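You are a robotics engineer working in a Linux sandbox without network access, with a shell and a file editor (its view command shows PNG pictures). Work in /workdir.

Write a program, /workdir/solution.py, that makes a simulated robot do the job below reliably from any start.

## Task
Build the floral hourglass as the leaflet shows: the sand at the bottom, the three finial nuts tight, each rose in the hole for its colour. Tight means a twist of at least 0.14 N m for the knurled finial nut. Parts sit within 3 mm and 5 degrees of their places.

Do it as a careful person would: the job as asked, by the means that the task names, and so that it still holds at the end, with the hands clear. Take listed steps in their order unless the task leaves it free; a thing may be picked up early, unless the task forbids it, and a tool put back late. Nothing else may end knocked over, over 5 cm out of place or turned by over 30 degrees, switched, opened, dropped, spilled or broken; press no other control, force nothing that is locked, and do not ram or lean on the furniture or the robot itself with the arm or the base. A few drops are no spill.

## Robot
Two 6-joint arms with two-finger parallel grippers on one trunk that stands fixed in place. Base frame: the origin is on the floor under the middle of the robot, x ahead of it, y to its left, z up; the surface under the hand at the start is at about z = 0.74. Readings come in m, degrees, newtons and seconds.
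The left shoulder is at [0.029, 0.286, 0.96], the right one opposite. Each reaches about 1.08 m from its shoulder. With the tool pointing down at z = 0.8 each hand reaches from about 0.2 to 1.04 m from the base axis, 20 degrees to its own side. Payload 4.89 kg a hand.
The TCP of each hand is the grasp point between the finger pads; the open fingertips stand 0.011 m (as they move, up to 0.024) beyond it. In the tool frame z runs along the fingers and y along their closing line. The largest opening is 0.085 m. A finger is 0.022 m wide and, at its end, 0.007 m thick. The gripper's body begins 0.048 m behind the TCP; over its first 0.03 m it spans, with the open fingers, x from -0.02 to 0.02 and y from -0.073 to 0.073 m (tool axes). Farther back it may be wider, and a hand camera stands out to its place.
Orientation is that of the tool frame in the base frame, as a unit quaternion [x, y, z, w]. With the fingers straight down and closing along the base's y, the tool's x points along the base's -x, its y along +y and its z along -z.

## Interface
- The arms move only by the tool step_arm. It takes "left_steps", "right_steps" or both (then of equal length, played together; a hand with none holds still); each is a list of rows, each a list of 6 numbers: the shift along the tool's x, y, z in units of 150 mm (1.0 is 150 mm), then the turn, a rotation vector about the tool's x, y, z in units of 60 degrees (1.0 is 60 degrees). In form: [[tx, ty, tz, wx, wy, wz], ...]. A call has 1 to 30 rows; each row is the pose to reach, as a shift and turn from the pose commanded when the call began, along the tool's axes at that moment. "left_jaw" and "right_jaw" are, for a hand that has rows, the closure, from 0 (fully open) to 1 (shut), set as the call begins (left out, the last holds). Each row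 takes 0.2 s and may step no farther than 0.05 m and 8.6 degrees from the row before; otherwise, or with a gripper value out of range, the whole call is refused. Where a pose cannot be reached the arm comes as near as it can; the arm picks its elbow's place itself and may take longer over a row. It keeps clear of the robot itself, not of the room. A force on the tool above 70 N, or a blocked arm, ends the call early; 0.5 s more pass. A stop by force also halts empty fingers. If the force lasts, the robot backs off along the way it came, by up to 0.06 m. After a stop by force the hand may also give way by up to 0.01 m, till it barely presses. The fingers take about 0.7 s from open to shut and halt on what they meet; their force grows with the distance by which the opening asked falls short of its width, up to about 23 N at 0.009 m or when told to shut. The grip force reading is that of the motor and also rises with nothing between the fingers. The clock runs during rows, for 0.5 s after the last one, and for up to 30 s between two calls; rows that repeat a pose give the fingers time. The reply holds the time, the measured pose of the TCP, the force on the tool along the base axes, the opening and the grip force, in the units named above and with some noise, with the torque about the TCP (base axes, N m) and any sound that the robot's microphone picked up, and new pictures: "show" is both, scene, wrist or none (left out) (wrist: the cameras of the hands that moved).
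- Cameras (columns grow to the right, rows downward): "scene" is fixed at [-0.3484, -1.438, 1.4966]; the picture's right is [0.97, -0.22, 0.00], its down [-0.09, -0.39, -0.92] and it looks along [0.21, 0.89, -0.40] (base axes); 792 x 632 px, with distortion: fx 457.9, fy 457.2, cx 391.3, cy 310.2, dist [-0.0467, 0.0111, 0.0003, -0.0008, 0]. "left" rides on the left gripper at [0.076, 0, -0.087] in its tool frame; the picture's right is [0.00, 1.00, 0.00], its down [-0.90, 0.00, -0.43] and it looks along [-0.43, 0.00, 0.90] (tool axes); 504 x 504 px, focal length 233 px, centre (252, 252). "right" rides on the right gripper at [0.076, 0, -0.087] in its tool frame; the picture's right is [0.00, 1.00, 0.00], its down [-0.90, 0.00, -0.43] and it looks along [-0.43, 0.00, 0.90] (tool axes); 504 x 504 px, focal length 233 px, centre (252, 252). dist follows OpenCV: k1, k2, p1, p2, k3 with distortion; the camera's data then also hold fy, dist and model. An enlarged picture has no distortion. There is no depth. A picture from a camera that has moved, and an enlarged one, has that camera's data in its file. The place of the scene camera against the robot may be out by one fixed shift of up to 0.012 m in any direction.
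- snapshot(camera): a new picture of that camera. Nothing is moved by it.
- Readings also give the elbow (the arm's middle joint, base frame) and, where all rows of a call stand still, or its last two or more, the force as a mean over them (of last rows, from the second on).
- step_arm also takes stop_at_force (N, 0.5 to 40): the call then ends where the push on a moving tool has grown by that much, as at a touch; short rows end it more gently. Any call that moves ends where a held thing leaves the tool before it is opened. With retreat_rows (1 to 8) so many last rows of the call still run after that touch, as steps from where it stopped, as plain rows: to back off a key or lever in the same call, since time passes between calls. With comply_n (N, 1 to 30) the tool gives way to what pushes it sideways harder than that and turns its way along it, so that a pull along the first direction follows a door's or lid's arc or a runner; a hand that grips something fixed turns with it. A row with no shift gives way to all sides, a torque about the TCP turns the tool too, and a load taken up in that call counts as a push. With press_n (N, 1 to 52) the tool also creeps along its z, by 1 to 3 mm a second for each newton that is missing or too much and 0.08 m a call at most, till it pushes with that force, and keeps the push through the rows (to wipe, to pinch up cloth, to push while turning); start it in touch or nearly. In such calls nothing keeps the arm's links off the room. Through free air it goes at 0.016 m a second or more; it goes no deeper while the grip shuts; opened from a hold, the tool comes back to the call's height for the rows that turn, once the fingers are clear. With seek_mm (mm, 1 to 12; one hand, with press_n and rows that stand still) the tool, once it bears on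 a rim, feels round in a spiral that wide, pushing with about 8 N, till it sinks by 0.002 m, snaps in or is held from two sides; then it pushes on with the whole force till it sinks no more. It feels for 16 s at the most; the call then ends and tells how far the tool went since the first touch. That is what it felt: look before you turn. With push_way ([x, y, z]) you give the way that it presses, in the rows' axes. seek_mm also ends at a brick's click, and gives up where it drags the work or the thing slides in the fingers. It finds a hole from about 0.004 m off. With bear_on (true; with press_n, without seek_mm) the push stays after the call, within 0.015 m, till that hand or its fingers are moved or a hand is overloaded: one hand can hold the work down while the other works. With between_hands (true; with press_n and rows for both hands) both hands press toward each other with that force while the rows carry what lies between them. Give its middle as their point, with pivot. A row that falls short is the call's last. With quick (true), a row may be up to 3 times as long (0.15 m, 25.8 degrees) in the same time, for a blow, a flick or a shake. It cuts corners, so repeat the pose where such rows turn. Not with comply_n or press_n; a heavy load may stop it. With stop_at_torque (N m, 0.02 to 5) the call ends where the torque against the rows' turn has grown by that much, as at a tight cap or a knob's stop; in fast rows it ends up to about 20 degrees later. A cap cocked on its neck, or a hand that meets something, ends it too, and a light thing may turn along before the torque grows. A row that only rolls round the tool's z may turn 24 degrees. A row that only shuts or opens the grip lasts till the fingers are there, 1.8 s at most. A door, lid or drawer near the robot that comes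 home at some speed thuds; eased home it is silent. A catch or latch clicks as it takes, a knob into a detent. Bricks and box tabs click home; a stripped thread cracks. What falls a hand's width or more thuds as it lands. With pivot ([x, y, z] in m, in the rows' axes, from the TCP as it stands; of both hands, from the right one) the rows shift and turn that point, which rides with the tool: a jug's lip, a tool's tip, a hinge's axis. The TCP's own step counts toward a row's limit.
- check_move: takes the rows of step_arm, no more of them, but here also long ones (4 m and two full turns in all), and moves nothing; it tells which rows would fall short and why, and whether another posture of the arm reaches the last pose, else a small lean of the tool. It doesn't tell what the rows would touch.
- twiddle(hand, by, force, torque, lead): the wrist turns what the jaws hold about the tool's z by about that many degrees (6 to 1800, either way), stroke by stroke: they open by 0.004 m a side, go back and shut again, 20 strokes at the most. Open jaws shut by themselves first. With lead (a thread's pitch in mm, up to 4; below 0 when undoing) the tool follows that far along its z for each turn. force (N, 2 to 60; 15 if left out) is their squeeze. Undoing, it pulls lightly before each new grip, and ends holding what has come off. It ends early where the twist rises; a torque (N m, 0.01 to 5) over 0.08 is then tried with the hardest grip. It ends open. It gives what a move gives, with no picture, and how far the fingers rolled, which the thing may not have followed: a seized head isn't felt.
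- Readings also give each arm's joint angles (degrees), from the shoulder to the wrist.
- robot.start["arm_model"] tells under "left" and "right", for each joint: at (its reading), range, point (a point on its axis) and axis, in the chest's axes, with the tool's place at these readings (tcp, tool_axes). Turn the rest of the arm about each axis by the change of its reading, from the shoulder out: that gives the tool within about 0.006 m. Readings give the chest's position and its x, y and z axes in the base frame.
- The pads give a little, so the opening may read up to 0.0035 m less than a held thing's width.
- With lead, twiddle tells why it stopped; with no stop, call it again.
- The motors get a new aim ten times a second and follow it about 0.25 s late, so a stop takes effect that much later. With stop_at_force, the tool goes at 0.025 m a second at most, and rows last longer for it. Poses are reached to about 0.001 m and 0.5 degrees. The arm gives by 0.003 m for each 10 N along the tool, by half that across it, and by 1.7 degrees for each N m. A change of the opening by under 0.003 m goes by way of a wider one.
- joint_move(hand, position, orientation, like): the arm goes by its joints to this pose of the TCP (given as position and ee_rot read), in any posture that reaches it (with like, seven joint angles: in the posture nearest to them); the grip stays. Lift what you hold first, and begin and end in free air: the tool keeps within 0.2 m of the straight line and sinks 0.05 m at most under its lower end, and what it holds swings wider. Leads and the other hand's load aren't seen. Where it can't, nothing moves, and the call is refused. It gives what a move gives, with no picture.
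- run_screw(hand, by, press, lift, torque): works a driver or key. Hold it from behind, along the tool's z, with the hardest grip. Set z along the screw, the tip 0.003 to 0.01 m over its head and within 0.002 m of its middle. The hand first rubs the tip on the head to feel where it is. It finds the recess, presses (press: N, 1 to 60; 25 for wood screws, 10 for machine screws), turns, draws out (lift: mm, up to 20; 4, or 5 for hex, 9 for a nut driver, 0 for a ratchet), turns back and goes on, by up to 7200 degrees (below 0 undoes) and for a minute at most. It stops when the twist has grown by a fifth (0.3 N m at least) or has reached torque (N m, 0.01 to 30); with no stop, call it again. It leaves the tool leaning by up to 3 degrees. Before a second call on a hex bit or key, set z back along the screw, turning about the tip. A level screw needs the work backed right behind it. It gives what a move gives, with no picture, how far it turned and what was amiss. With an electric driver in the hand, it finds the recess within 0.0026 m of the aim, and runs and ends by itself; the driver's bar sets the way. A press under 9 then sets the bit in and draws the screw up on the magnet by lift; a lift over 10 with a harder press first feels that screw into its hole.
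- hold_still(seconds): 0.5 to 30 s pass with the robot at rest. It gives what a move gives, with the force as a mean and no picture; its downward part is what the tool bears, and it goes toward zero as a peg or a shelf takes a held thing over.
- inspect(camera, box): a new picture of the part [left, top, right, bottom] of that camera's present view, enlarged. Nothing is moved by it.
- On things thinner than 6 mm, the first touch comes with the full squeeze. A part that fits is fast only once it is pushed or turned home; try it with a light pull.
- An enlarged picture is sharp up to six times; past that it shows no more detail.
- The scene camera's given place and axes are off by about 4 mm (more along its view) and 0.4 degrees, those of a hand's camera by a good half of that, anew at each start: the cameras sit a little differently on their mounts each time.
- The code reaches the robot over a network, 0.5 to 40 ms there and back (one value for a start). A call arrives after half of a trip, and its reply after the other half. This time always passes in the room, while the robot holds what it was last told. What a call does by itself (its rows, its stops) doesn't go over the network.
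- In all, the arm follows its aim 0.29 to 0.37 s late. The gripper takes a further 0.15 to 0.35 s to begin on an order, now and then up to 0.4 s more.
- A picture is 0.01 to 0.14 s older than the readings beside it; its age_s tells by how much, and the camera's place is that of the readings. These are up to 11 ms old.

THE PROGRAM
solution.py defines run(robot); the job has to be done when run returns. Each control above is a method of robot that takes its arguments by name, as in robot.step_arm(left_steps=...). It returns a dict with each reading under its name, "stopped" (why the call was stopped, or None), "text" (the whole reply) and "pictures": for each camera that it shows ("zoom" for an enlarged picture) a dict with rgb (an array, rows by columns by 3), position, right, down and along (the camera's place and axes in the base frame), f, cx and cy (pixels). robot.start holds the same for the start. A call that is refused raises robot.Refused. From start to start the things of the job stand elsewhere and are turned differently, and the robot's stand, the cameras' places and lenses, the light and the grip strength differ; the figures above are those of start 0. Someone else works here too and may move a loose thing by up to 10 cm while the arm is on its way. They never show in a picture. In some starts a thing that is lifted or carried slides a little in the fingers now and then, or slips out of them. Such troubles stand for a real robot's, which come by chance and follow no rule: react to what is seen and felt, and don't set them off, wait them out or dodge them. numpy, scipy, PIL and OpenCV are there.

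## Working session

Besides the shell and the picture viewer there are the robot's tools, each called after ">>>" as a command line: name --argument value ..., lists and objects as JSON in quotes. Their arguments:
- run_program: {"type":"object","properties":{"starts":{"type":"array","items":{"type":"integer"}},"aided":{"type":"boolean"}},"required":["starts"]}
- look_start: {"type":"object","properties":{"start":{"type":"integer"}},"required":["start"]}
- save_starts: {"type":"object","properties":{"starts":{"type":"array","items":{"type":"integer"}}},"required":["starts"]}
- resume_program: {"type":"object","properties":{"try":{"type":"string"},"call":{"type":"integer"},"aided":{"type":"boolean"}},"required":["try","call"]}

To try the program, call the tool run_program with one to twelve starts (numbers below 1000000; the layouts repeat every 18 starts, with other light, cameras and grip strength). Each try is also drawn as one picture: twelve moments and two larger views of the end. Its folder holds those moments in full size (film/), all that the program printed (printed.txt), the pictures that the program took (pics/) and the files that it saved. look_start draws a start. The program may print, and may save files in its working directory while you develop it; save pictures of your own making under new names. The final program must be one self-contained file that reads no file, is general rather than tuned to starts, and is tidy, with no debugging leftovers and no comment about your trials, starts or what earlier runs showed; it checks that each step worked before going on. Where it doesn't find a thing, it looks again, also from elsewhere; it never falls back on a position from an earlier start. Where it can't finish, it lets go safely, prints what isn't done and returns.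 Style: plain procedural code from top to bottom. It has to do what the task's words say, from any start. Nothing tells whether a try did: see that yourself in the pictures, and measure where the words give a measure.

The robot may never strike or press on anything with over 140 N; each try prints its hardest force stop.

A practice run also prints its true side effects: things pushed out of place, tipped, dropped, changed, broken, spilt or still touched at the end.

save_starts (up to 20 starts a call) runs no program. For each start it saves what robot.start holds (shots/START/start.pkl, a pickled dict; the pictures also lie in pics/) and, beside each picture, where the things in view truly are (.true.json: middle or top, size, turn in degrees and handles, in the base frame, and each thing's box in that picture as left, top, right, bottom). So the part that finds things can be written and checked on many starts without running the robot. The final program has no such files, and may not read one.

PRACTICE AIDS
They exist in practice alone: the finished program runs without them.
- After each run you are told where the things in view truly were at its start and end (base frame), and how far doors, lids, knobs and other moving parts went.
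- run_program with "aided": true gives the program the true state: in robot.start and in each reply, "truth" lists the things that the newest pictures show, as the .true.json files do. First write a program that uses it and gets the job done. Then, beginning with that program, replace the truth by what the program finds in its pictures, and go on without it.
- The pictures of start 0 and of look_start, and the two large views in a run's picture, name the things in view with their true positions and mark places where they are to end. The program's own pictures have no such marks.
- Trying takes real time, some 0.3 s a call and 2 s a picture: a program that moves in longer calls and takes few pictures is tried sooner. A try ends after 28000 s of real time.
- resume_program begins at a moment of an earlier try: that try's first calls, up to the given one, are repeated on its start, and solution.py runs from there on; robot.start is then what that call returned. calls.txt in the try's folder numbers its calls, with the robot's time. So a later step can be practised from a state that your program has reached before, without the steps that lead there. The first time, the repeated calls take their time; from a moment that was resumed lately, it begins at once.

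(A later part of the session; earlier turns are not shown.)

```bash
cd /workdir && cat src/00* src/90*
```

```text
"""Build the floral hourglass. Lengths are in mm, angles in degrees, forces in N."""
import functools
import itertools

import cv2
import numpy as np
from scipy import ndimage
from scipy.sparse.csgraph import connected_components
from scipy.spatial import cKDTree
from scipy.spatial.distance import cdist
from scipy.spatial.transform import Rotation

EX, EY, UP = np.eye(3)
CUBE = np.array(list(itertools.product((0, 1), repeat=3)))

# The robot.
HANDS = ("left", "right")
UPPER_ARM, FOREARM, WRIST_OFFSET, WRIST_LINK, WRIST_TO_TCP, ARM_RADIUS = 425.0, 392.0, 133.5, 100.0, 242.0, 56.0
ROLL_LIMIT = 168.0  # of the last joint
SIDE_LIMITS = (-740.0, 578.0)  # arms and hands stay between these, clear of the wall and the other table
OPEN = 85.0
GIVE = 0.3  # of the arm along the tool, in mm per N
FINGER_BOXES = 10
APPROACH = 55.0  # the hand comes straight down onto a part from this height
RELEASE_MARGIN = 8.0  # the fingers open by this much to let go
CAMERA_AT = np.array([76.0, 0, -87])
CAMERA_AXES = np.array([[0, 1, 0], [-0.903, 0, -0.43], [-0.43, 0, 0.903]])
FOCAL = 233.0
MOUNT_SPREAD = (2, 2, 4, 0.005, 0.005, 0.005, 0.003, 0.5, 0.5, 0.5)  # how large the errors of a camera may be
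SURVEY_BOX = (112, 0, 392, 280)
FREE_VIEW = 0.1  # slope of the rays beyond which the open fingers come into the picture

# The marble base, in its own frame.
TABLE_Z = 740.0
WORK_AREA = ((-260, -560), (280, 600))
CELL = 1.5  # of the maps of the table
BOARD_THICK, BASE_THICK = 8.5, 24.0
BASE_STRAIGHT, BASE_RADIUS, BASE_BEVEL = 75.0, 64.8, 0.6
ROD_RADIUS, ROD_TOP = 2.3, 120.0
RODS = 44.0 * np.array([[1, 0, 0], [-0.5, 0.75 ** 0.5, 0], [-0.5, -0.75 ** 0.5, 0]])
EYELETS = np.array([[18.0, 105, 0], [-30, 85, 0], [18, -105, 0], [-30, -85, 0]])
EYELET_COLOURS = ("pink", "cream", "cream", "pink")
EYELET_HOLE = 2.45

# The parts, as turned shapes: pieces of one colour, each a list of (place along the axis, radius).
STEM = [(-24.5, 0.6), (-22.5, 1.8), (-6, 1.8)]
BLOOM = [(-4, 6.5), (3, 12), (10, 16.5), (16, 19.5), (19, 17.5), (24, 6)]
ROSES = ("pink", "cream", "orange")
COUNTS = {"plate": 1, "cup": 1, "pink": 2, "orange": 1, "glass": 1, "cream": 2, "sleeve": 6, "nut": 3, "bead": 3,
          "holder": 6, "pin": 12, "stub": 6}
JOB_KINDS = list(COUNTS)[:-3]
NAMES = {kind: kind + " rose" * (kind in ROSES) for kind in JOB_KINDS}
THREAD_LEAD = 0.8
TIGHT = 0.2  # N m, with a margin over what the job asks for
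SHAPES = {
    "glass": [("magenta", [(-50.5, 21.2), (-49, 22.8), (-31.2, 23.9), (-20, 1)])],
    "cup": [("shiny", [(-5, 29), (4.3, 29), (5, 28.3)])],
    "sleeve": [("magenta", [(-22.5, 6.8), (22.5, 6.8)])],
    "bead": [("white", [(s, (10.3 ** 2 - s * s) ** 0.5) for s in np.linspace(-8.4, 8.4, 11)])],
    "plate": [("white", [(-14, 57), (-13, 58), (-9, 58), (-8, 57)]), ("shiny", [(-8, 12), (13, 12), (14, 11)])],
    "nut": [("shiny", [(-6.8, 10), (-5.8, 10.9), (1.7, 10.9), (2.6, 10)]),
            ("shiny", [(-11, 6.8), (2.3, 8.8), (5, 8.2), (7.1, 6.9), (9.2, 4.4), (11.4, 0.5)])],
    "holder": [("warm", [(-11.5, 9), (10.5, 9), (11.5, 8)])],
    "pin": [("warm", [(-6.5, 2.2), (6.5, 2.2)])],
    "stub": [("warm", [(-2, 2.0), (2, 2.0)])],
    **{rose: [(rose, BLOOM), ("stem", STEM)] for rose in ROSES},
}
# Circles on a part: (place, radius, colour within, cosine of the view to the axis beyond which it shows).
MARKS = {
    "sleeve": [(22.1, 3.1, "dark", 0.55), (-22.1, 3.1, "dark", -0.55)],
    "bead": [(8.0, 3.1, "dark", 0.5), (-8.0, 3.1, "dark", -0.5)],
    "plate": [(13.2, 2.3, "dark", 0.7)],
    "nut": [(2.3, 8.9, "warm", 0.9), (-11, 6.5, "any", -0.2), (-11, 2.8, "any", -0.2)],
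    "holder": [(11.0, 2.7, "dark", 0.55)],
    **dict.fromkeys(ROSES, [(-3, 8, "calyx", -0.6)]),
}
PLATE_TOP, PLATE_HOLE = -8.0, 3.3
BODIES = {"glass": [(-52, 23), (-50, 25), (-25, 25), (0, 6), (25, 25), (50, 25), (52, 23)],
          "nut": [(-11, 7), (-6.5, 10.9), (1.4, 10.9), (7.1, 6.4), (11.2, 0.5)]}
RESTING_TILTS = {"glass": (0, 42, 58, 90, 180), "sleeve": (0, 90), "bead": (0, 55, 90), "nut": (0, 90, 120),
                 **dict.fromkeys(ROSES, (65, 180, 50, 80))}
SPOT_HEIGHTS = {"glass": (18, 90), "cup": (10, 19), "sleeve": (7, 24), "bead": (9, 16), "plate": (18, 30),
                "pin": (7,), "stub": (3,)}
STANDS = {"cup": 10, "plate": 12}  # these may rest on a stand of that height
ROUGHNESS = {"calyx": 1.5, **dict.fromkeys(ROSES, 2.0)}  # how far such an edge strays from the turned shape
REVERSIBLE = ("sleeve", "bead")
ROUNDISH = ("bead", "nut")  # glossy too: between the fingers their shade and tint depend on what they mirror

# Ways to hold a part, the best first: (place on its axis, how far the fingertips reach past it, width).
GRIPS = {"glass": [(38, 11, 50), (-38, 11, 50)], "cup": [(0, 5, 58)], "sleeve": [(15, 7.5, 13.6), (12, 4, 13.6), (3, 4, 13.6)],
         "bead": [(0, 5, 20.6), (0, 3.5, 20.6)], "plate": [(3, 8, 24)], "nut": [(-3, 4.7, 21.8), (-1, 3.5, 21.8)],
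         **dict.fromkeys(ROSES, [(13, 10, 39), (13, 6, 39), (-18, 7, 3.6), (-14, 3.5, 3.6)])}
LENGTHWISE_GRIPS = {"sleeve": [(0, 4, 45)],  # to get a part out of a tight place
                    **dict.fromkeys(ROSES, [(11.5, 8, 34), (10.5, 4.5, 33), (10, 1.5, 32)])}
STEEPEST_HOLD = {"glass": 20, "cup": 0, "plate": 0, "nut": 0}  # of the tool to the part's axis when it is fitted

# Colours, from lightness, magenta and warmth (logarithmic, against the board).
# The first rise by one or more across an edge; those named after a part are one on it and zero elsewhere.
OPPONENT = np.float32([[1 / 3, 1, 1], [1 / 3, -2, 0], [1 / 3, 1, -1]])
COLOURS = {
    **dict.fromkeys(("light", "any"), lambda l, m, w: l / 0.2),
    "dark": lambda l, m, w: -l / 0.3,
    "warm": lambda l, m, w: (w - m) / 0.2,
    "shiny": lambda l, m, w: np.minimum(l, 0.15) / 0.3 + (w - m) / 0.25,
    "white": lambda l, m, w: l / 0.12 + m / 0.06 - w / 0.1,
    "magenta": lambda l, m, w: np.minimum(m, 0.3) / 0.12,
    **dict.fromkeys(("stem", "calyx"), lambda l, m, w: ramp(m + 0.3 * w, -0.08, -0.18) * ramp(w, -0.15, -0.08)),
    "pink": lambda l, m, w: ramp(m, 0.25, 0.42),
    "orange": lambda l, m, w: ramp(w + m, 0.3, 0.45) * ramp(m, 0.35, 0.25) * ramp(w, 0.25, 0.35),
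    "cream": lambda l, m, w: ramp(m, -0.018, -0.05) * ramp(m, -0.26, -0.18) * ramp(w, 0.26, 0.19) * ramp(w, -0.12, -0.05),
    "glass": lambda l, m, w: ramp(m, 0.1, 0.16) * ramp(m, 0.5, 0.42) * ramp(w, 0.35, 0.25),
    "sleeve": lambda l, m, w: ramp(m, 0.05, 0.11) * ramp(m, 0.4, 0.32) * ramp(w, 0.42, 0.34),
    "bead": lambda l, m, w: ramp(np.abs(m), 0.1, 0.06) * ramp(w, 0.04, -0.03),
    **dict.fromkeys(("cup", "plate", "nut"), lambda l, m, w: ramp(w - m, 0.14, 0.3) * ramp(m + 0.14 * w, 0, -0.035)),
    **dict.fromkeys(("holder", "pin", "stub"), lambda l, m, w: ramp(w, 0.1, 0.18) * ramp(np.abs(m + 0.02), 0.1, 0.06)),
}

world = {}  # the robot, its last readings and all that has been found out about the scene
# ---------------------------------------------------------------- the job

def leaflet():
    """The seats in the leaflet's order. Heights over a seat: where a part enters, and where it is let go."""
    def seat(kind, place, height, entry, release=0, **more):
        return dict(more, kind=kind, place=place + height * UP, tilt=0, entry=entry, release=release, done=False)

    middle = np.zeros(3)
    seats = [seat("glass", middle, 52.3, 9), seat("cup", middle, 102.3, 7)]
    for kind, height in (("sleeve", 22.5), ("bead", 53.4), ("sleeve", 84.4)):
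        half = body(kind)[-1][0]
        seats += [seat(kind, rod, height, ROD_TOP + half - height, max(ROD_TOP - 30 - half - height, 0), on_rod=True)
                  for rod in RODS]
    seats += [seat("plate", middle, 121.3, 12.7)]
    seats += [seat("nut", rod, 124.3, 6.7, on_rod=True, lands=7.5, loose=True) for rod in RODS]
    seats += [seat(colour, eyelet, 4.3, 20) for colour, eyelet in zip(EYELET_COLOURS, EYELETS)]
    return seats + [seat("orange", middle, 139.8, 20)]


def free_hands():
    """After a setback: get both hands up, and put down what is still held."""
    for hand in HANDS:
        if pose(hand)[0][2] < world["base"][2] + 25:
            rise(hand)
    if "held" in world:
        check_hold()
        held = world["held"]
        hand, cloud = held["hand"], obstacles(held["hand"])
        set_down(max(rests(hand, held, cloud), key=lambda rest: plan_delivery(hand, held, rest, cloud)[0] - rest["cost"]))


def fetch(seat):
    """Pick up a part for a seat, or one that is in its way; the target to which it can be brought."""
    part, views = look_closely(next_part(seat["kind"]))
    world["work_side"] = seat["place"][1]
    plan, blocker = plan_pick(part, [seat]), neighbour(part)
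    if (plan is None or plan["room"] < 1.5) and blocker and len(blocker.get("failed", ())) <= len(part["failed"]):
        log("  ASIDE", desc(blocker), plan and plan["room"])  #D
        part, views = look_closely(blocker)
        plan = plan_pick(part, [seat] * (part["kind"] == seat["kind"]))
    if plan is None:
        part["failed"].append(np.eye(3))
        raise RuntimeError("there is no way to take the %s" % NAMES[part["kind"]])
    log("  plan", plan["hand"], plan["merit"], plan["why"], "lean", angle(plan["axes"][:, 2], -UP), "direct" if plan["target"] is seat else plan["target"])  #D
    pick(part, views, plan)
    return plan["target"]


def bring_part(seat):
    """Move a part one step on: into its seat, or onto the board if it has to be taken anew."""
    if world["lost"]:
        search()
    target = fetch(seat)
    if target is not seat:
        set_down(target)
        return
    insert(seat)
    if seat["kind"] == "nut":
        run_down(seat)
        tighten(seat)
        return
    if seat["kind"] in ROSES:
        shift(world["held"]["hand"], -4 * UP, step=1, stop_at_force=7)
    let_go()


def fill(seat):
    """Go on until a part of the right kind is seen in the seat, and is tight if it is a nut."""
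    log("STEP", seat["kind"], seat["centre"])  #D
    dump("step")  #D
    world["left_at"] = None
    for _ in range(16):
        try:
            free_hands()
            is_over_seat = world["left_at"] is not None and length((world["left_at"] - seat["centre"])[:2]) < 10
            if not (is_over_seat and is_seated(seat)):
                world["left_at"] = None
                bring_part(seat)
            elif seat.get("loose"):
                reach_nut(seat)
                tighten(seat)
            else:
                seat["done"] = True
                return
        except RuntimeError as setback:
            print("Trying again:", setback)
            log("SETBACK", setback)  #D
    raise LookupError("the %s could not be fitted" % NAMES[seat["kind"]])


def run(robot):
    begin(robot)
    troubles = RuntimeError, LookupError, robot.Refused
    try:
        survey()
        choose()  #D
        for seat in world["seats"]:
            if seat.get("skip"): continue  #D
            fill(seat)
    except troubles as trouble:
        print("Giving up:", trouble)
        log("GIVEUP", __import__("traceback").format_exc())  #D
    try:
        if "board" in world:
            free_hands()
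            for hand in HANDS:
                make_way(hand)
    except troubles as trouble:
        print("The hands are not parked:", trouble)
    missing = [NAMES[seat["kind"]] for seat in world["seats"] if not seat["done"]]
    print("Not fitted: " + ", ".join(missing) if missing else "The hourglass is built.")
```

```bash
cd /workdir && cat src/80* src/85*
```

```text
# ---------------------------------------------------------------- planning

def carried(held, position, axes):
    """Where a part held in the tool frame is, for a tool pose."""
    return dict(held, centre=position + axes @ held["centre"], axes=axes @ held["axes"])


def as_held(part, position, axes):
    """A part in the frame of a tool pose; one that fits either way up gets its nearer end as its top."""
    held = dict(part, centre=(part["centre"] - position) @ axes, axes=axes.T @ part["axes"])
    if part["kind"] in REVERSIBLE and axis_of(held)[2] > 0:
        held["axes"] = held["axes"] @ turn(EY, 180)
    return held


def delivery(held, target, side):
    """The tool pose, with the camera toward `side`, that brings a held part to a target."""
    axes = tool_axes(side)
    if held["kind"] == "plate":
        error = bearing(axes @ held["axes"][:, 0]) - bearing(world["base_axes"][:, 0])
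        axes = turn(UP, -wrap(3 * error) / 3) @ axes
    axis = axes @ axis_of(held)
    axes = swing(axis, axis_of(make_part(None, None, target["tilt"], bearing(axis)))) @ axes
    return target["centre"] - axes @ held["centre"], axes


def room_merit(room):
    """Zero for plenty of room, falling steeply where it gets tight."""
    return min(2 * (room - 4.5), (room - 12) / 10, 0)


def plan_delivery(hand, held, target, cloud, to_beat=-15):
    """The best side from which to bring a held part to a target: (merit, side), or (-99, None)."""
    if target.get("on_rod"):
        cloud = np.asfortranarray(cloud[length((cloud[:, :3] - target["centre"])[:, :2]) > 1])
    highest = max(target["entry"] + 60, 165 - from_base(target["centre"])[2] if "kind" in target else 0)
    heights = np.append(target["release"] + vec(0, 8, 20, 40), np.linspace(target["entry"] + 40, highest, 3))
    wanted, slack = (-ROLL_LIMIT, 60) if target.get("kind") == "nut" else (wrist_roll(hand), 400)
    best = (-99, None)
    for side in bearing(world["base_axes"][:, 0]) + np.arange(0, 360, 15):
        position, axes = delivery(held, target, side)
        cost = (angle(axes[:, 2], -UP) / 45) ** 2
        if -cost <= to_beat:
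            break
        arm = posture(hand, position, axes)
        cost += abs(arm[0] - wanted) / slack if arm else 99
        room = 12
        for height in heights:
            if room_merit(room) - cost > to_beat:
                room = min(room, clearance(hand, position + height * UP, axes, held["width"] + RELEASE_MARGIN, cloud))
        if room > 1 and room_merit(room) - cost > to_beat:
            best = to_beat, _ = room_merit(room) - cost, side
    return best


def rests(hand, part, cloud):
    """Targets at a free spot of the board, where a part can be put down to be taken anew."""
    low, high = world["board"]
    sign = 1 if hand == "left" else -1
    spots = on_site(grid(np.arange(low[0] + 60, high[0] - 60, 15), np.arange(low[1] + 60, high[1] - 60, 15), -BASE_THICK))
    spots = spots[(sign * from_base(spots)[..., 1] > -20) & (ground(spots) < world["base"][2] - 1)]
    low_things = cloud[cloud[:, 2] < world["base"][2] + ROD_TOP]
    room = cKDTree(low_things[:, :2]).query(spots[:, :2])[0]
    from_tower = length((spots - world["base"])[:, :2])
    reach = length((spots - world["shoulder"][hand])[:, :2])
    spot = spots[np.argmax(np.minimum(room, 60) + 0.25 * np.minimum(from_tower, 220) - 0.04 * np.abs(reach - 520))]
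    if part["kind"] in ROSES:
        tilts = {66: 0, 80: 0.5, 90: 2.5}
    elif part["kind"] in ("nut", "glass"):
        tilts = {0: 0, 12: 3, 90: 9}
    else:
        tilts = {0: 0, 90: 9} if part["kind"] == "sleeve" else {0: 0}
    if "hand" in part:
        tilts[angle(axis_of(part), -UP)] = 20
    return [{"centre": spot - hull_points(make_part(part["kind"], np.zeros(3), tilt))[:, 2].min() * UP, "tilt": tilt,
             "entry": 0, "release": 0 if part["kind"] in ("glass", "sleeve") else 3, "cost": cost + 6}
            for tilt, cost in tilts.items()]


def holds(hand, part):
    """All ways to hold a part, the handiest first: (cost, key for what is alike in the hand, position, axes, width)."""
    kind, tilt = part["kind"], angle(axis_of(part), UP)
    frame = make_part(kind, None, tilt, bearing(axis_of(part)) if 3 < tilt < 177 else 0)["axes"]
    foreign = 3 * ramp(from_base(part["centre"])[1] * (-1 if hand == "left" else 1), -40, 150)
    ways = [(1.5 * ramp(slant, 20, 0) * (kind in ROSES), slant, frame @ tool_axes(side, slant), GRIPS[kind])
            for side in range(0, 360, 15) for slant in range(-176, 177, 8)]
    if 50 < tilt < 100:
        sides = np.outer((1, -1), range(36, 145, 18) if kind in ROSES else [90]).ravel()
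        ways += [(5, (side, lean), tool_axes(bearing(axis_of(part)) + side, lean), LENGTHWISE_GRIPS.get(kind, ()))
                 for side in sides for lean in range(-48, 49, 8)]
    found = []
    for cost, key, axes, grips in ways:
        lean = angle(axes[:, 2], -UP)
        if lean > 62 or abs(axes[2, 1]) > 0.5:
            continue
        arm = posture(hand, part["centre"] - 15 * axes[:, 2], axes)
        if arm is None or abs(arm[0]) > ROLL_LIMIT:
            continue
        cost += foreign + 1.5 * (lean / 45) ** 2 + 4 * abs(axes[2, 1]) + abs(arm[0] - wrist_roll(hand)) / 400
        cost += sum(3 * ramp(np.trace(axes.T @ failed), 2.3, 2.9) for failed in part.get("failed", ()))
        for k, (place, depth, width) in enumerate(grips):
            for offset in (0, 3.5, -3.5, 7, -7) if lean > 15 or 15 < tilt < 165 else (0,):
                position = part["centre"] + place * frame[:, 2] - axes @ vec(offset, 0, fingertip(width) - depth)
                found.append((cost + 0.8 * k + 0.25 * abs(offset), (key, k, offset), position, axes, width))
    return sorted(found, key=lambda hold: hold[0])


def plan_hold(hand, held, targets, cloud, to_beat):
    """Where a part held like this had best go, its seat or a rest: (merit, target)."""
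    own = part_spheres(held)
    best = (-99, None)
    if distance_to_boxes(*gripper_boxes(held["width"] + 6), own.T[:3], own[:, 3]) < 1.5:
        return best
    slant = angle(axis_of(held), -UP)
    by_its_top = held["width"] > 10 and (vec(0, 0, 12) - held["centre"]) @ axis_of(held) > -10
    fits_so = by_its_top and abs(axis_of(held)[1]) < 0.5 and slant < STEEPEST_HOLD.get(held["kind"], 56) + 3
    for target in targets:
        cost = target.get("cost", 0)
        if -cost > to_beat and abs(slant - target["tilt"]) < 75 and (fits_so or "kind" not in target):
            merit = plan_delivery(hand, held, target, cloud, to_beat + cost)[0] - cost
            if merit > to_beat:
                best = to_beat, _ = merit, target
    return best


def plan_pick(part, seats):
    """The best way to pick a part up, with the seat or the rest it can then be brought to, or None."""
    best, to_beat = None, -28
    nearer = nearer_hand(part["centre"])
    for hand in (nearer, other(nearer)) if abs(from_base(part["centre"])[1]) < 150 else (nearer,):
        cloud = obstacles(hand, part)
        targets, onward = seats + rests(hand, part, cloud), {}
        for cost, key, position, axes, width in holds(hand, part):
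            for margin, dearer in ((16, 0), (10, 1)):
                room = 12
                for height, gap in [(height, width + margin) for height in (0, 12, 30, APPROACH)] + [(0, width)]:
                    if onward.get(key, [0])[0] + room_merit(room) - cost - dearer > to_beat:
                        room = min(room, clearance(hand, position + height * UP, axes, gap, cloud))
                merit = room_merit(room) - cost - dearer
                if merit > to_beat and key not in onward:
                    held = dict(as_held(part, position, axes), width=width)
                    onward[key] = plan_hold(hand, held, targets, cloud, to_beat + cost)
                if merit > to_beat and merit + onward[key][0] > to_beat:
                    to_beat = merit + onward[key][0] + 0.3
                    best = {"hand": hand, "position": position, "axes": axes, "width": width, "gap": width + margin,
                            "room": room, "target": onward[key][1]}
                    best.update(merit=to_beat - 0.3, why=(key, float(round(room, 1)), float(round(cost, 1)), float(round(onward[key][0], 1))))  #D
    return best


def way_up(hand, position, axes, height):
    """Two stops: straight up from a pose as far as the arm reaches, then on to a height."""
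    lifts = np.linspace(max(height - position[2], 0), 0, 16)
    lift = next((each for each in lifts if posture(hand, position + each * UP, axes)), 0)
    straight = position + lift * UP, axes
    return [straight, straight if lift == lifts[0] else within_reach(hand, position + lifts[0] * UP, axes)]


def plan_route(hand, goal, cloud, gap, load):
    """Stops on the way to a goal: straight up, across as low as is clear, and straight down."""
    start = ordered(hand)
    low, high = sorted((start[0][2], goal[0][2]))
    home = on_site(vec(-50, 240 if hand == "left" else -240, 0)), tool_axes(180)
    heights = np.r_[np.arange(low, high, 30), high + vec(0, 20, 40, 65, 90, 120, 170, 230)]
    detours = [], [(start[0], goal[1])], [(goal[0], start[1])], [home]
    for berth, vias, height in itertools.product((20, 10, 5), detours, heights):
        stops = [within_reach(hand, vec(*position[:2], height), axes) for position, axes in vias]
        stops = way_up(hand, *start, height) + stops + way_up(hand, *goal, height)[::-1]
        on_the_way = (each for leg in zip(stops, stops[1:]) for each in between(hand, *leg, berth + 5, 6))
        slack = 5 if berth > 5 else 12
        if all(clearance(hand, *each, gap, cloud, load, slack) >= berth for each in itertools.chain(stops, on_the_way)):
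            log("    route", len(stops), berth, height - high)  #D
            return stops + [goal]
    log("NO ROUTE", start[0], goal[0], [clearance(hand, *e, gap, cloud, load, 5) for e in (start, goal)], start[1][:, 2], goal[1][:, 2])  #D
    raise RuntimeError("no clear way for the %s arm" % hand)
# ---------------------------------------------------------------- picking up

def forget(part):
    world["parts"] = [each for each in world["parts"] if each is not part]


def extent(kind):
    return 2 * length(np.array(body(kind))).max()


def nearer_hand(point):
    return "left" if from_base(point)[1] > 0 else "right"


def next_part(kind):
    """The loose part of that kind which looks easiest to take."""
    for _ in range(3):
        loose = [part for part in world["parts"] if part["kind"] == kind]
        if loose:
            return min(loose, key=awkwardness)
        search()
    raise LookupError("no loose %s is to be found" % NAMES[kind])


def awkwardness(part):
    others = np.vstack([part_spheres(each) for each in world["parts"] if each is not part] + [world["fixed"]])
    room = cKDTree(others[:, :3]).query(hull_points(part))[0].min()
    return 30 * len(part.get("failed", ())) + angle(axis_of(part), UP) / 6 - min(room, 25) - 20 * part["score"]


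def neighbour(part):
    """The nearest other loose part, if it lies close enough to be in the fingers' way."""
    gaps = [(cdist(hull_points(part), part_spheres(each)[:, :3]).min(), each) for each in world["parts"]
            if each is not part and each["kind"] in JOB_KINDS]
    return min(gaps + [(25, None)], key=lambda gap: gap[0])[1]


def look_closely(part):
    """A part fitted anew to two near views, and those views."""
    kind, hand = part["kind"], nearer_hand(part["centre"])
    make_way(hand)
    views = near_views(hand, part["centre"], extent(kind) + 50, part)
    forget(part)
    spot = part["centre"] + np.mean(coloured_piece(kind), 0)[0] * axis_of(part)
    upright = abs(axis_of(part)[2]) > 0.99
    again = as_resting(refine(views, part, 3, turn_spread=(0.3, 0.3, 5) if upright else (10, 10, 10)))
    fit = max(again, fit_resting(views, kind, spot) or again, key=lambda each: each["score"])
    if kind in ROUNDISH and fit["score"] < 0.75:
        fit = max([fit] + roll_about(views, fit), key=lambda each: each["score"])
    log("  look", desc(part), "->", desc(fit), floating(fit), [v["id"] for v in views])  #D
    if fit["score"] < 0.4:
        world["lost"] = True
        raise RuntimeError("the %s is not where it was" % NAMES[kind])
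    fit.update(failed=part.get("failed", []), centre=fit["centre"] - np.clip(floating(fit) / 2, -1.5, 1.5) * UP)
    world["parts"].append(fit)
    return fit, views


def pick(part, views, plan):
    """Take a part as planned and lift it."""
    hand, axes, name = plan["hand"], plan["axes"], NAMES[part["kind"]]
    make_way(hand)
    part["failed"].append(axes)
    travel(hand, plan["position"] + APPROACH * UP, axes, gap=plan["gap"])
    view = close_up(hand, part["centre"], extent(part["kind"]) + 30)
    fit = refine(views + [view] * 3, part, 2, (2, 2, 0.3), (0.3, 0.3, 2))
    log("  last look", desc(fit), quality([view], fit), view["id"])  #D
    if sum(len(edge[0]) for edge in part_edges(view, fit)) > 20 and quality([view], fit) < 0.25:
        raise RuntimeError("the %s has moved" % name)
    position = plan["position"] + fit["centre"] - part["centre"]
    move(hand, position + (APPROACH - 8) * UP, axes, rest=1)
    if not lower(hand, position, axes, [0], 5):
        if pose(hand)[0][2] > position[2] + 3:
            world["lost"] = True
            raise RuntimeError("the fingers met something above the %s" % name)
        shift(hand, 1.5 * UP)
    set_gap(hand, 0)
    log("  gripped", opening(hand), plan["width"], pose(hand)[0] - position)  #D
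    if not 0.75 * plan["width"] - 1.5 < opening(hand) < 1.15 * plan["width"] + 4:
        set_gap(hand, plan["gap"])
        raise RuntimeError("the fingers missed the %s" % name)
    forget(part)
    centred = dict(fit, centre=fit["centre"] + (pose(hand)[0] - position) @ axes[:, 1] * axes[:, 1])
    world["held"] = dict(as_held(centred, *pose(hand)), hand=hand, width=opening(hand))
    is_up = shift(hand, 12 * UP, step=4, stop_at_force=12, rest=0) and shift(hand, (APPROACH - 12) * UP, step=15, rest=0)
    check_hold()
    if not is_up:
        raise RuntimeError("the %s did not come up" % name)


def end_hold():
    held = world.pop("held")
    world["left_at"] = carried(held, *pose(held["hand"]))["centre"]


def check_hold():
    held = world["held"]
    if opening(held["hand"]) < min(1.5, held["width"] / 2):
        end_hold()
        world["lost"] = True
        raise RuntimeError("the %s slipped out" % NAMES[held["kind"]])


# ---------------------------------------------------------------- the part in the hand

def held_view(camera):
    """A view of the held part, in the frame of the tool that holds it."""
    held = world["held"]
    position, axes = pose(held["hand"])
    view = close_up(camera, position + axes @ held["centre"], extent(held["kind"]) + 40)
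    return dict(view, eye=(view["eye"] - position) @ axes, axes=view["axes"] @ axes,
                grippers=[((p - position) @ axes, axes.T @ r, gap) for p, r, gap in view["grippers"]])


def measure_held(views):
    """Find how the part sits in the fingers; it may have slid or turned between them."""
    held = world["held"]
    kind = held["kind"]
    grip = vec(0, 0, fingertip(held["width"]) - 7)
    loose = kind in ROSES or kind == "bead"
    spreads = (5, 3 if kind in ROSES else 1, 5), (10, 10, 10) if loose else (0.3, 0.3 if kind == "nut" else 5, 3)
    fits = [refine(views, held, 4 if kind in ROSES else 2, *spreads)]
    for reach, step, most in ((5, 1, 12), (12, 1.5, 48)):
        guesses = [dict(held, centre=grip + turn(EY, a) @ (held["centre"] - grip), axes=turn(EY, a) @ held["axes"])
                   for a in np.arange(-most, most + 1, 4 * step)]
        guess = best_guess(views, guesses, shift_grid(reach, step)[:, [0, 2, 1]], step)
        fits.append(refine(views, guess, 1.5 * step, *spreads))
    fit = max(fits, key=lambda each: each["score"] + 0.03 * (each is fits[0])
              - length(each["centre"] - held["centre"]) / 70 - angle(axis_of(each), axis_of(held)) / 300)
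    log("  held", [(f["centre"] - held["centre"], round(angle(axis_of(f), axis_of(held)), 1), [round(quality([v], f), 2) for v in views]) for f in (fit, fits[0])], [v["id"] for v in views])  #D
    if fit["score"] > 0.3:
        world["held"] = fit
    dump("held")  #D


def hover(target, height):
    """Bring the held part to a height over a target; the side from which it goes there."""
    held = world["held"]
    hand = held["hand"]
    merit, side = plan_delivery(hand, held, target, obstacles(hand))
    if side is None:
        raise RuntimeError("there is no room to put the %s as it is held" % NAMES[held["kind"]])
    log("  deliver", merit, side)  #D
    position, axes = delivery(held, target, side)
    now, now_axes = ordered(hand)
    if length(now - position - height * UP) < 10 and max(map(angle, now_axes.T, axes.T)) < 6:
        move(hand, position + height * UP, axes, rest=1)
    else:
        travel(hand, position + height * UP, axes, held)
    check_hold()
    return side


def show_held(seat):
    """Measure the held part over its seat; a small one is shown to the other hand's camera from two sides."""
    held = world["held"]
    hand, kind = held["hand"], held["kind"]
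    cloud, load = obstacles(hand), load_boxes(held)
    height = max(seat["entry"] + 25, (190 - seat["place"][2]) * (kind in ROSES))
    high = dict(seat, centre=seat["centre"] + height * UP)
    final = plan_delivery(hand, held, seat, cloud)[1] or 0
    sides = [side for side in final + np.arange(-180, 180, 15)
             if clearance(hand, *delivery(held, high, side), held["width"], cloud, load) > 8]
    if not sides:
        raise RuntimeError("there is no room for the %s as it is held" % NAMES[kind])
    last = min(sides, key=lambda side: abs(side - final))
    rolls = {side: posture(hand, *delivery(held, high, side))[0] for side in sides}
    facing = bearing(pose(other(hand))[0] - seat["centre"])
    if kind in ROUNDISH:
        first = min(sides, key=lambda side: max(abs(wrap(2 * (side - facing))), 30) + abs(rolls[side] - rolls[last]) / 4)
    else:
        first = min(sides, key=lambda side: abs(abs(rolls[side] - rolls[last]) - 60) + abs(rolls[side] - wrist_roll(hand)) / 9)
    views = []
    for side in [last] if first == last or kind in ("glass", "cup", "plate") else [first, last]:
        travel(hand, *delivery(held, high, side), held)
        check_hold()
        views.append(held_view(other(hand)))
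    measure_held(views + [held_view(hand)])


def let_go():
    """Open the fingers a little and draw the hand straight up."""
    held = world["held"]
    end_hold()
    set_gap(held["hand"], held["width"] + RELEASE_MARGIN)
    rise(held["hand"])


def rise(hand, by=APPROACH):
    shift(hand, by * UP, step=14, rest=0)


def set_down(target):
    """Put the held part on the board, to be taken anew."""
    hand = world["held"]["hand"]
    side = hover(target, 25)
    position, axes = delivery(world["held"], target, side)
    lower(hand, position - 10 * UP, axes, [15, 10, 4], 3.5)
    part = carried(world["held"], *pose(hand))
    del part["hand"]
    let_go()
    world["parts"].append(dict(part, failed=[]))


# ---------------------------------------------------------------- fitting

def height_over(seat):
    held = world["held"]
    return carried(held, *pose(held["hand"]))["centre"][2] - seat["centre"][2]


def slide_in(seat, position, axes):
    """Feel the held part down into its seat, giving way to what guides it; True once it is in."""
    hand, entry, depth = world["held"]["hand"], seat["entry"], seat["release"] or -5
    settle(hand, position + (entry + 7) * UP, axes)
    free = push_felt(hand)
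    for goal, force in [(entry - 4, 3.5)] + [(depth, 6.5)] * 6:
        through = lower(hand, position + goal * UP, axes, [entry - goal, entry - 6 - goal, -goal], force)
        check_hold()
        height = height_over(seat)
        log("  slide", through, height, "entry", entry)  #D
        if through and goal == depth:
            return depth > 0
        if through:
            continue
        if height < seat.get("lands", seat["release"] + 2.5):
            return True
        push = (push_felt(hand) - free) * vec(1, 1, 0)
        log("  push", push)  #D
        if height > entry - 2 and length(push) < 1.5:
            break
        position = vec(*pose(hand)[0][:2], position[2]) + unit(push) * min(0.2 * length(push), 0.8)
        move(hand, vec(*position[:2], pose(hand)[0][2] + 2), axes, rest=1)
    return False


def insert(seat):
    """Bring the held part into its seat: measure, aim and feel, and try round about where it will not go."""
    hand, kind = world["held"]["hand"], seat["kind"]
    for radii in ([0], [0, 0.8, 0.8, 0.8], [0, 1.5, 1.5, 1.5, 1.5, 2.3, 2.3, 2.3, 2.3]):
        show_held(seat)
        if kind == "nut" and angle(axis_of(world["held"]), -UP) > 5:
            raise RuntimeError("the nut has turned in the fingers")
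        if not follow_base([close_up(camera, world["base"], 300) for camera in HANDS]):
            world["lost"] = True
            raise RuntimeError("the base has moved")
        side = hover(seat, seat["entry"] + 22)
        position, axes = delivery(world["held"], seat, side)
        for k, radius in enumerate(radii):
            if slide_in(seat, position + radius * heading(137.5 * k), axes) and (kind != "nut" or start_thread(hand)):
                return
            rise(hand, seat["entry"] + 10 - height_over(seat))
            if kind == "nut":
                roll(hand, posture(hand, position, axes, 12)[0] - wrist_roll(hand), rest=0)
    raise RuntimeError("the %s does not go in" % NAMES[kind])


def start_thread(hand):
    """Give the nut its first turn under a light push; True if it then holds against a light pull."""
    shift(hand, -THREAD_LEAD * UP, rest=0)
    roll(hand, ROLL_LIMIT - wrist_roll(hand), stop_at_torque=0.1, rest=0)
    height = pose(hand)[0][2]
    for _ in range(6):
        shift(hand, 1.1 * UP, rest=0)
        pull = -push_felt(hand)[2]
        log("  thread", pull, pose(hand)[0][2] - height)  #D
        if pull > 2.5:
            shift(hand, -GIVE * pull * UP, rest=0)
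            return True
        if pose(hand)[0][2] > height + 2:
            break
    return False


def run_down(seat):
    """Run the nut down its thread in long strokes with a light grip."""
    held = world["held"]
    hand, stroke = held["hand"], 2 * ROLL_LIMIT * THREAD_LEAD / 360
    while height_over(seat) > 0.3:
        set_gap(hand, held["width"] + 6)
        roll(hand, -ROLL_LIMIT - wrist_roll(hand), rest=1)
        position, axes = ordered(hand)
        move(hand, vec(*seat["centre"][:2], position[2] - stroke), swing(axes[:, 2], -UP) @ axes,
             gap=held["width"] - 4, rest=5)
        if not roll(hand, 2 * ROLL_LIMIT, stop_at_torque=0.1, rest=0):
            break
        log("  stroke", height_over(seat), world["reply"][hand + "_wrist_force"])  #D


def tighten(seat):
    """Turn the nut between the fingers until the wrist feels the twist, and let go."""
    hand = world["held"]["hand"]
    for _ in range(7):
        why = call("twiddle", hand=hand, by=360, torque=TIGHT, lead=THREAD_LEAD)["stopped"] or ""
        take_reading(hand)
        log("  twiddle", height_over(seat), world["reply"]["fingers rolled"], why or None)  #D
        seat["loose"] = "torque asked" not in why
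        if not seat["loose"] or height_over(seat) < -2.5:
            break
    let_go()


def reach_nut(seat):
    """Put a hand's fingers round a nut that already sits on its rod."""
    hand, (place, depth, width) = nearer_hand(seat["centre"]), GRIPS["nut"][0]
    make_way(hand)
    held = dict(make_part("nut", (fingertip(width) - depth + place) * UP, 180), hand=hand, width=width)
    side = plan_delivery(hand, held, seat, obstacles(hand))[1]
    if side is None:
        raise LookupError("there is no room to turn a loose nut")
    position, axes = delivery(held, seat, side)
    travel(hand, position + APPROACH * UP, axes, gap=width + 16)
    if not lower(hand, position + 2.5 * UP, axes, [0], 5):
        raise RuntimeError("the fingers met something above the nut")
    world["held"] = held


def is_seated(seat):
    """Whether the part is in its seat: the pictures show it there, or else it is nowhere else on the table."""
    kind = seat["kind"]
    part = dict(make_part(kind, seat["centre"]), planted=True)
    views = [close_up(hand, seat["centre"], extent(kind) + 40) for hand in HANDS]
    fits = [refine([view], part, 2.5, (1.5, 1.5, 1), (2, 2, 2)) for view in views]
    log("  seated", [(fit["centre"] - part["centre"], round(fit["score"], 2)) for fit in fits], [v["id"] for v in views])  #D
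    if max(fit["score"] for fit in fits) > 0.45:
        return True
    search()
    return sum(each["kind"] == kind and each["score"] > 0.5 for each in world["parts"]) < still_to_fit(kind)
```

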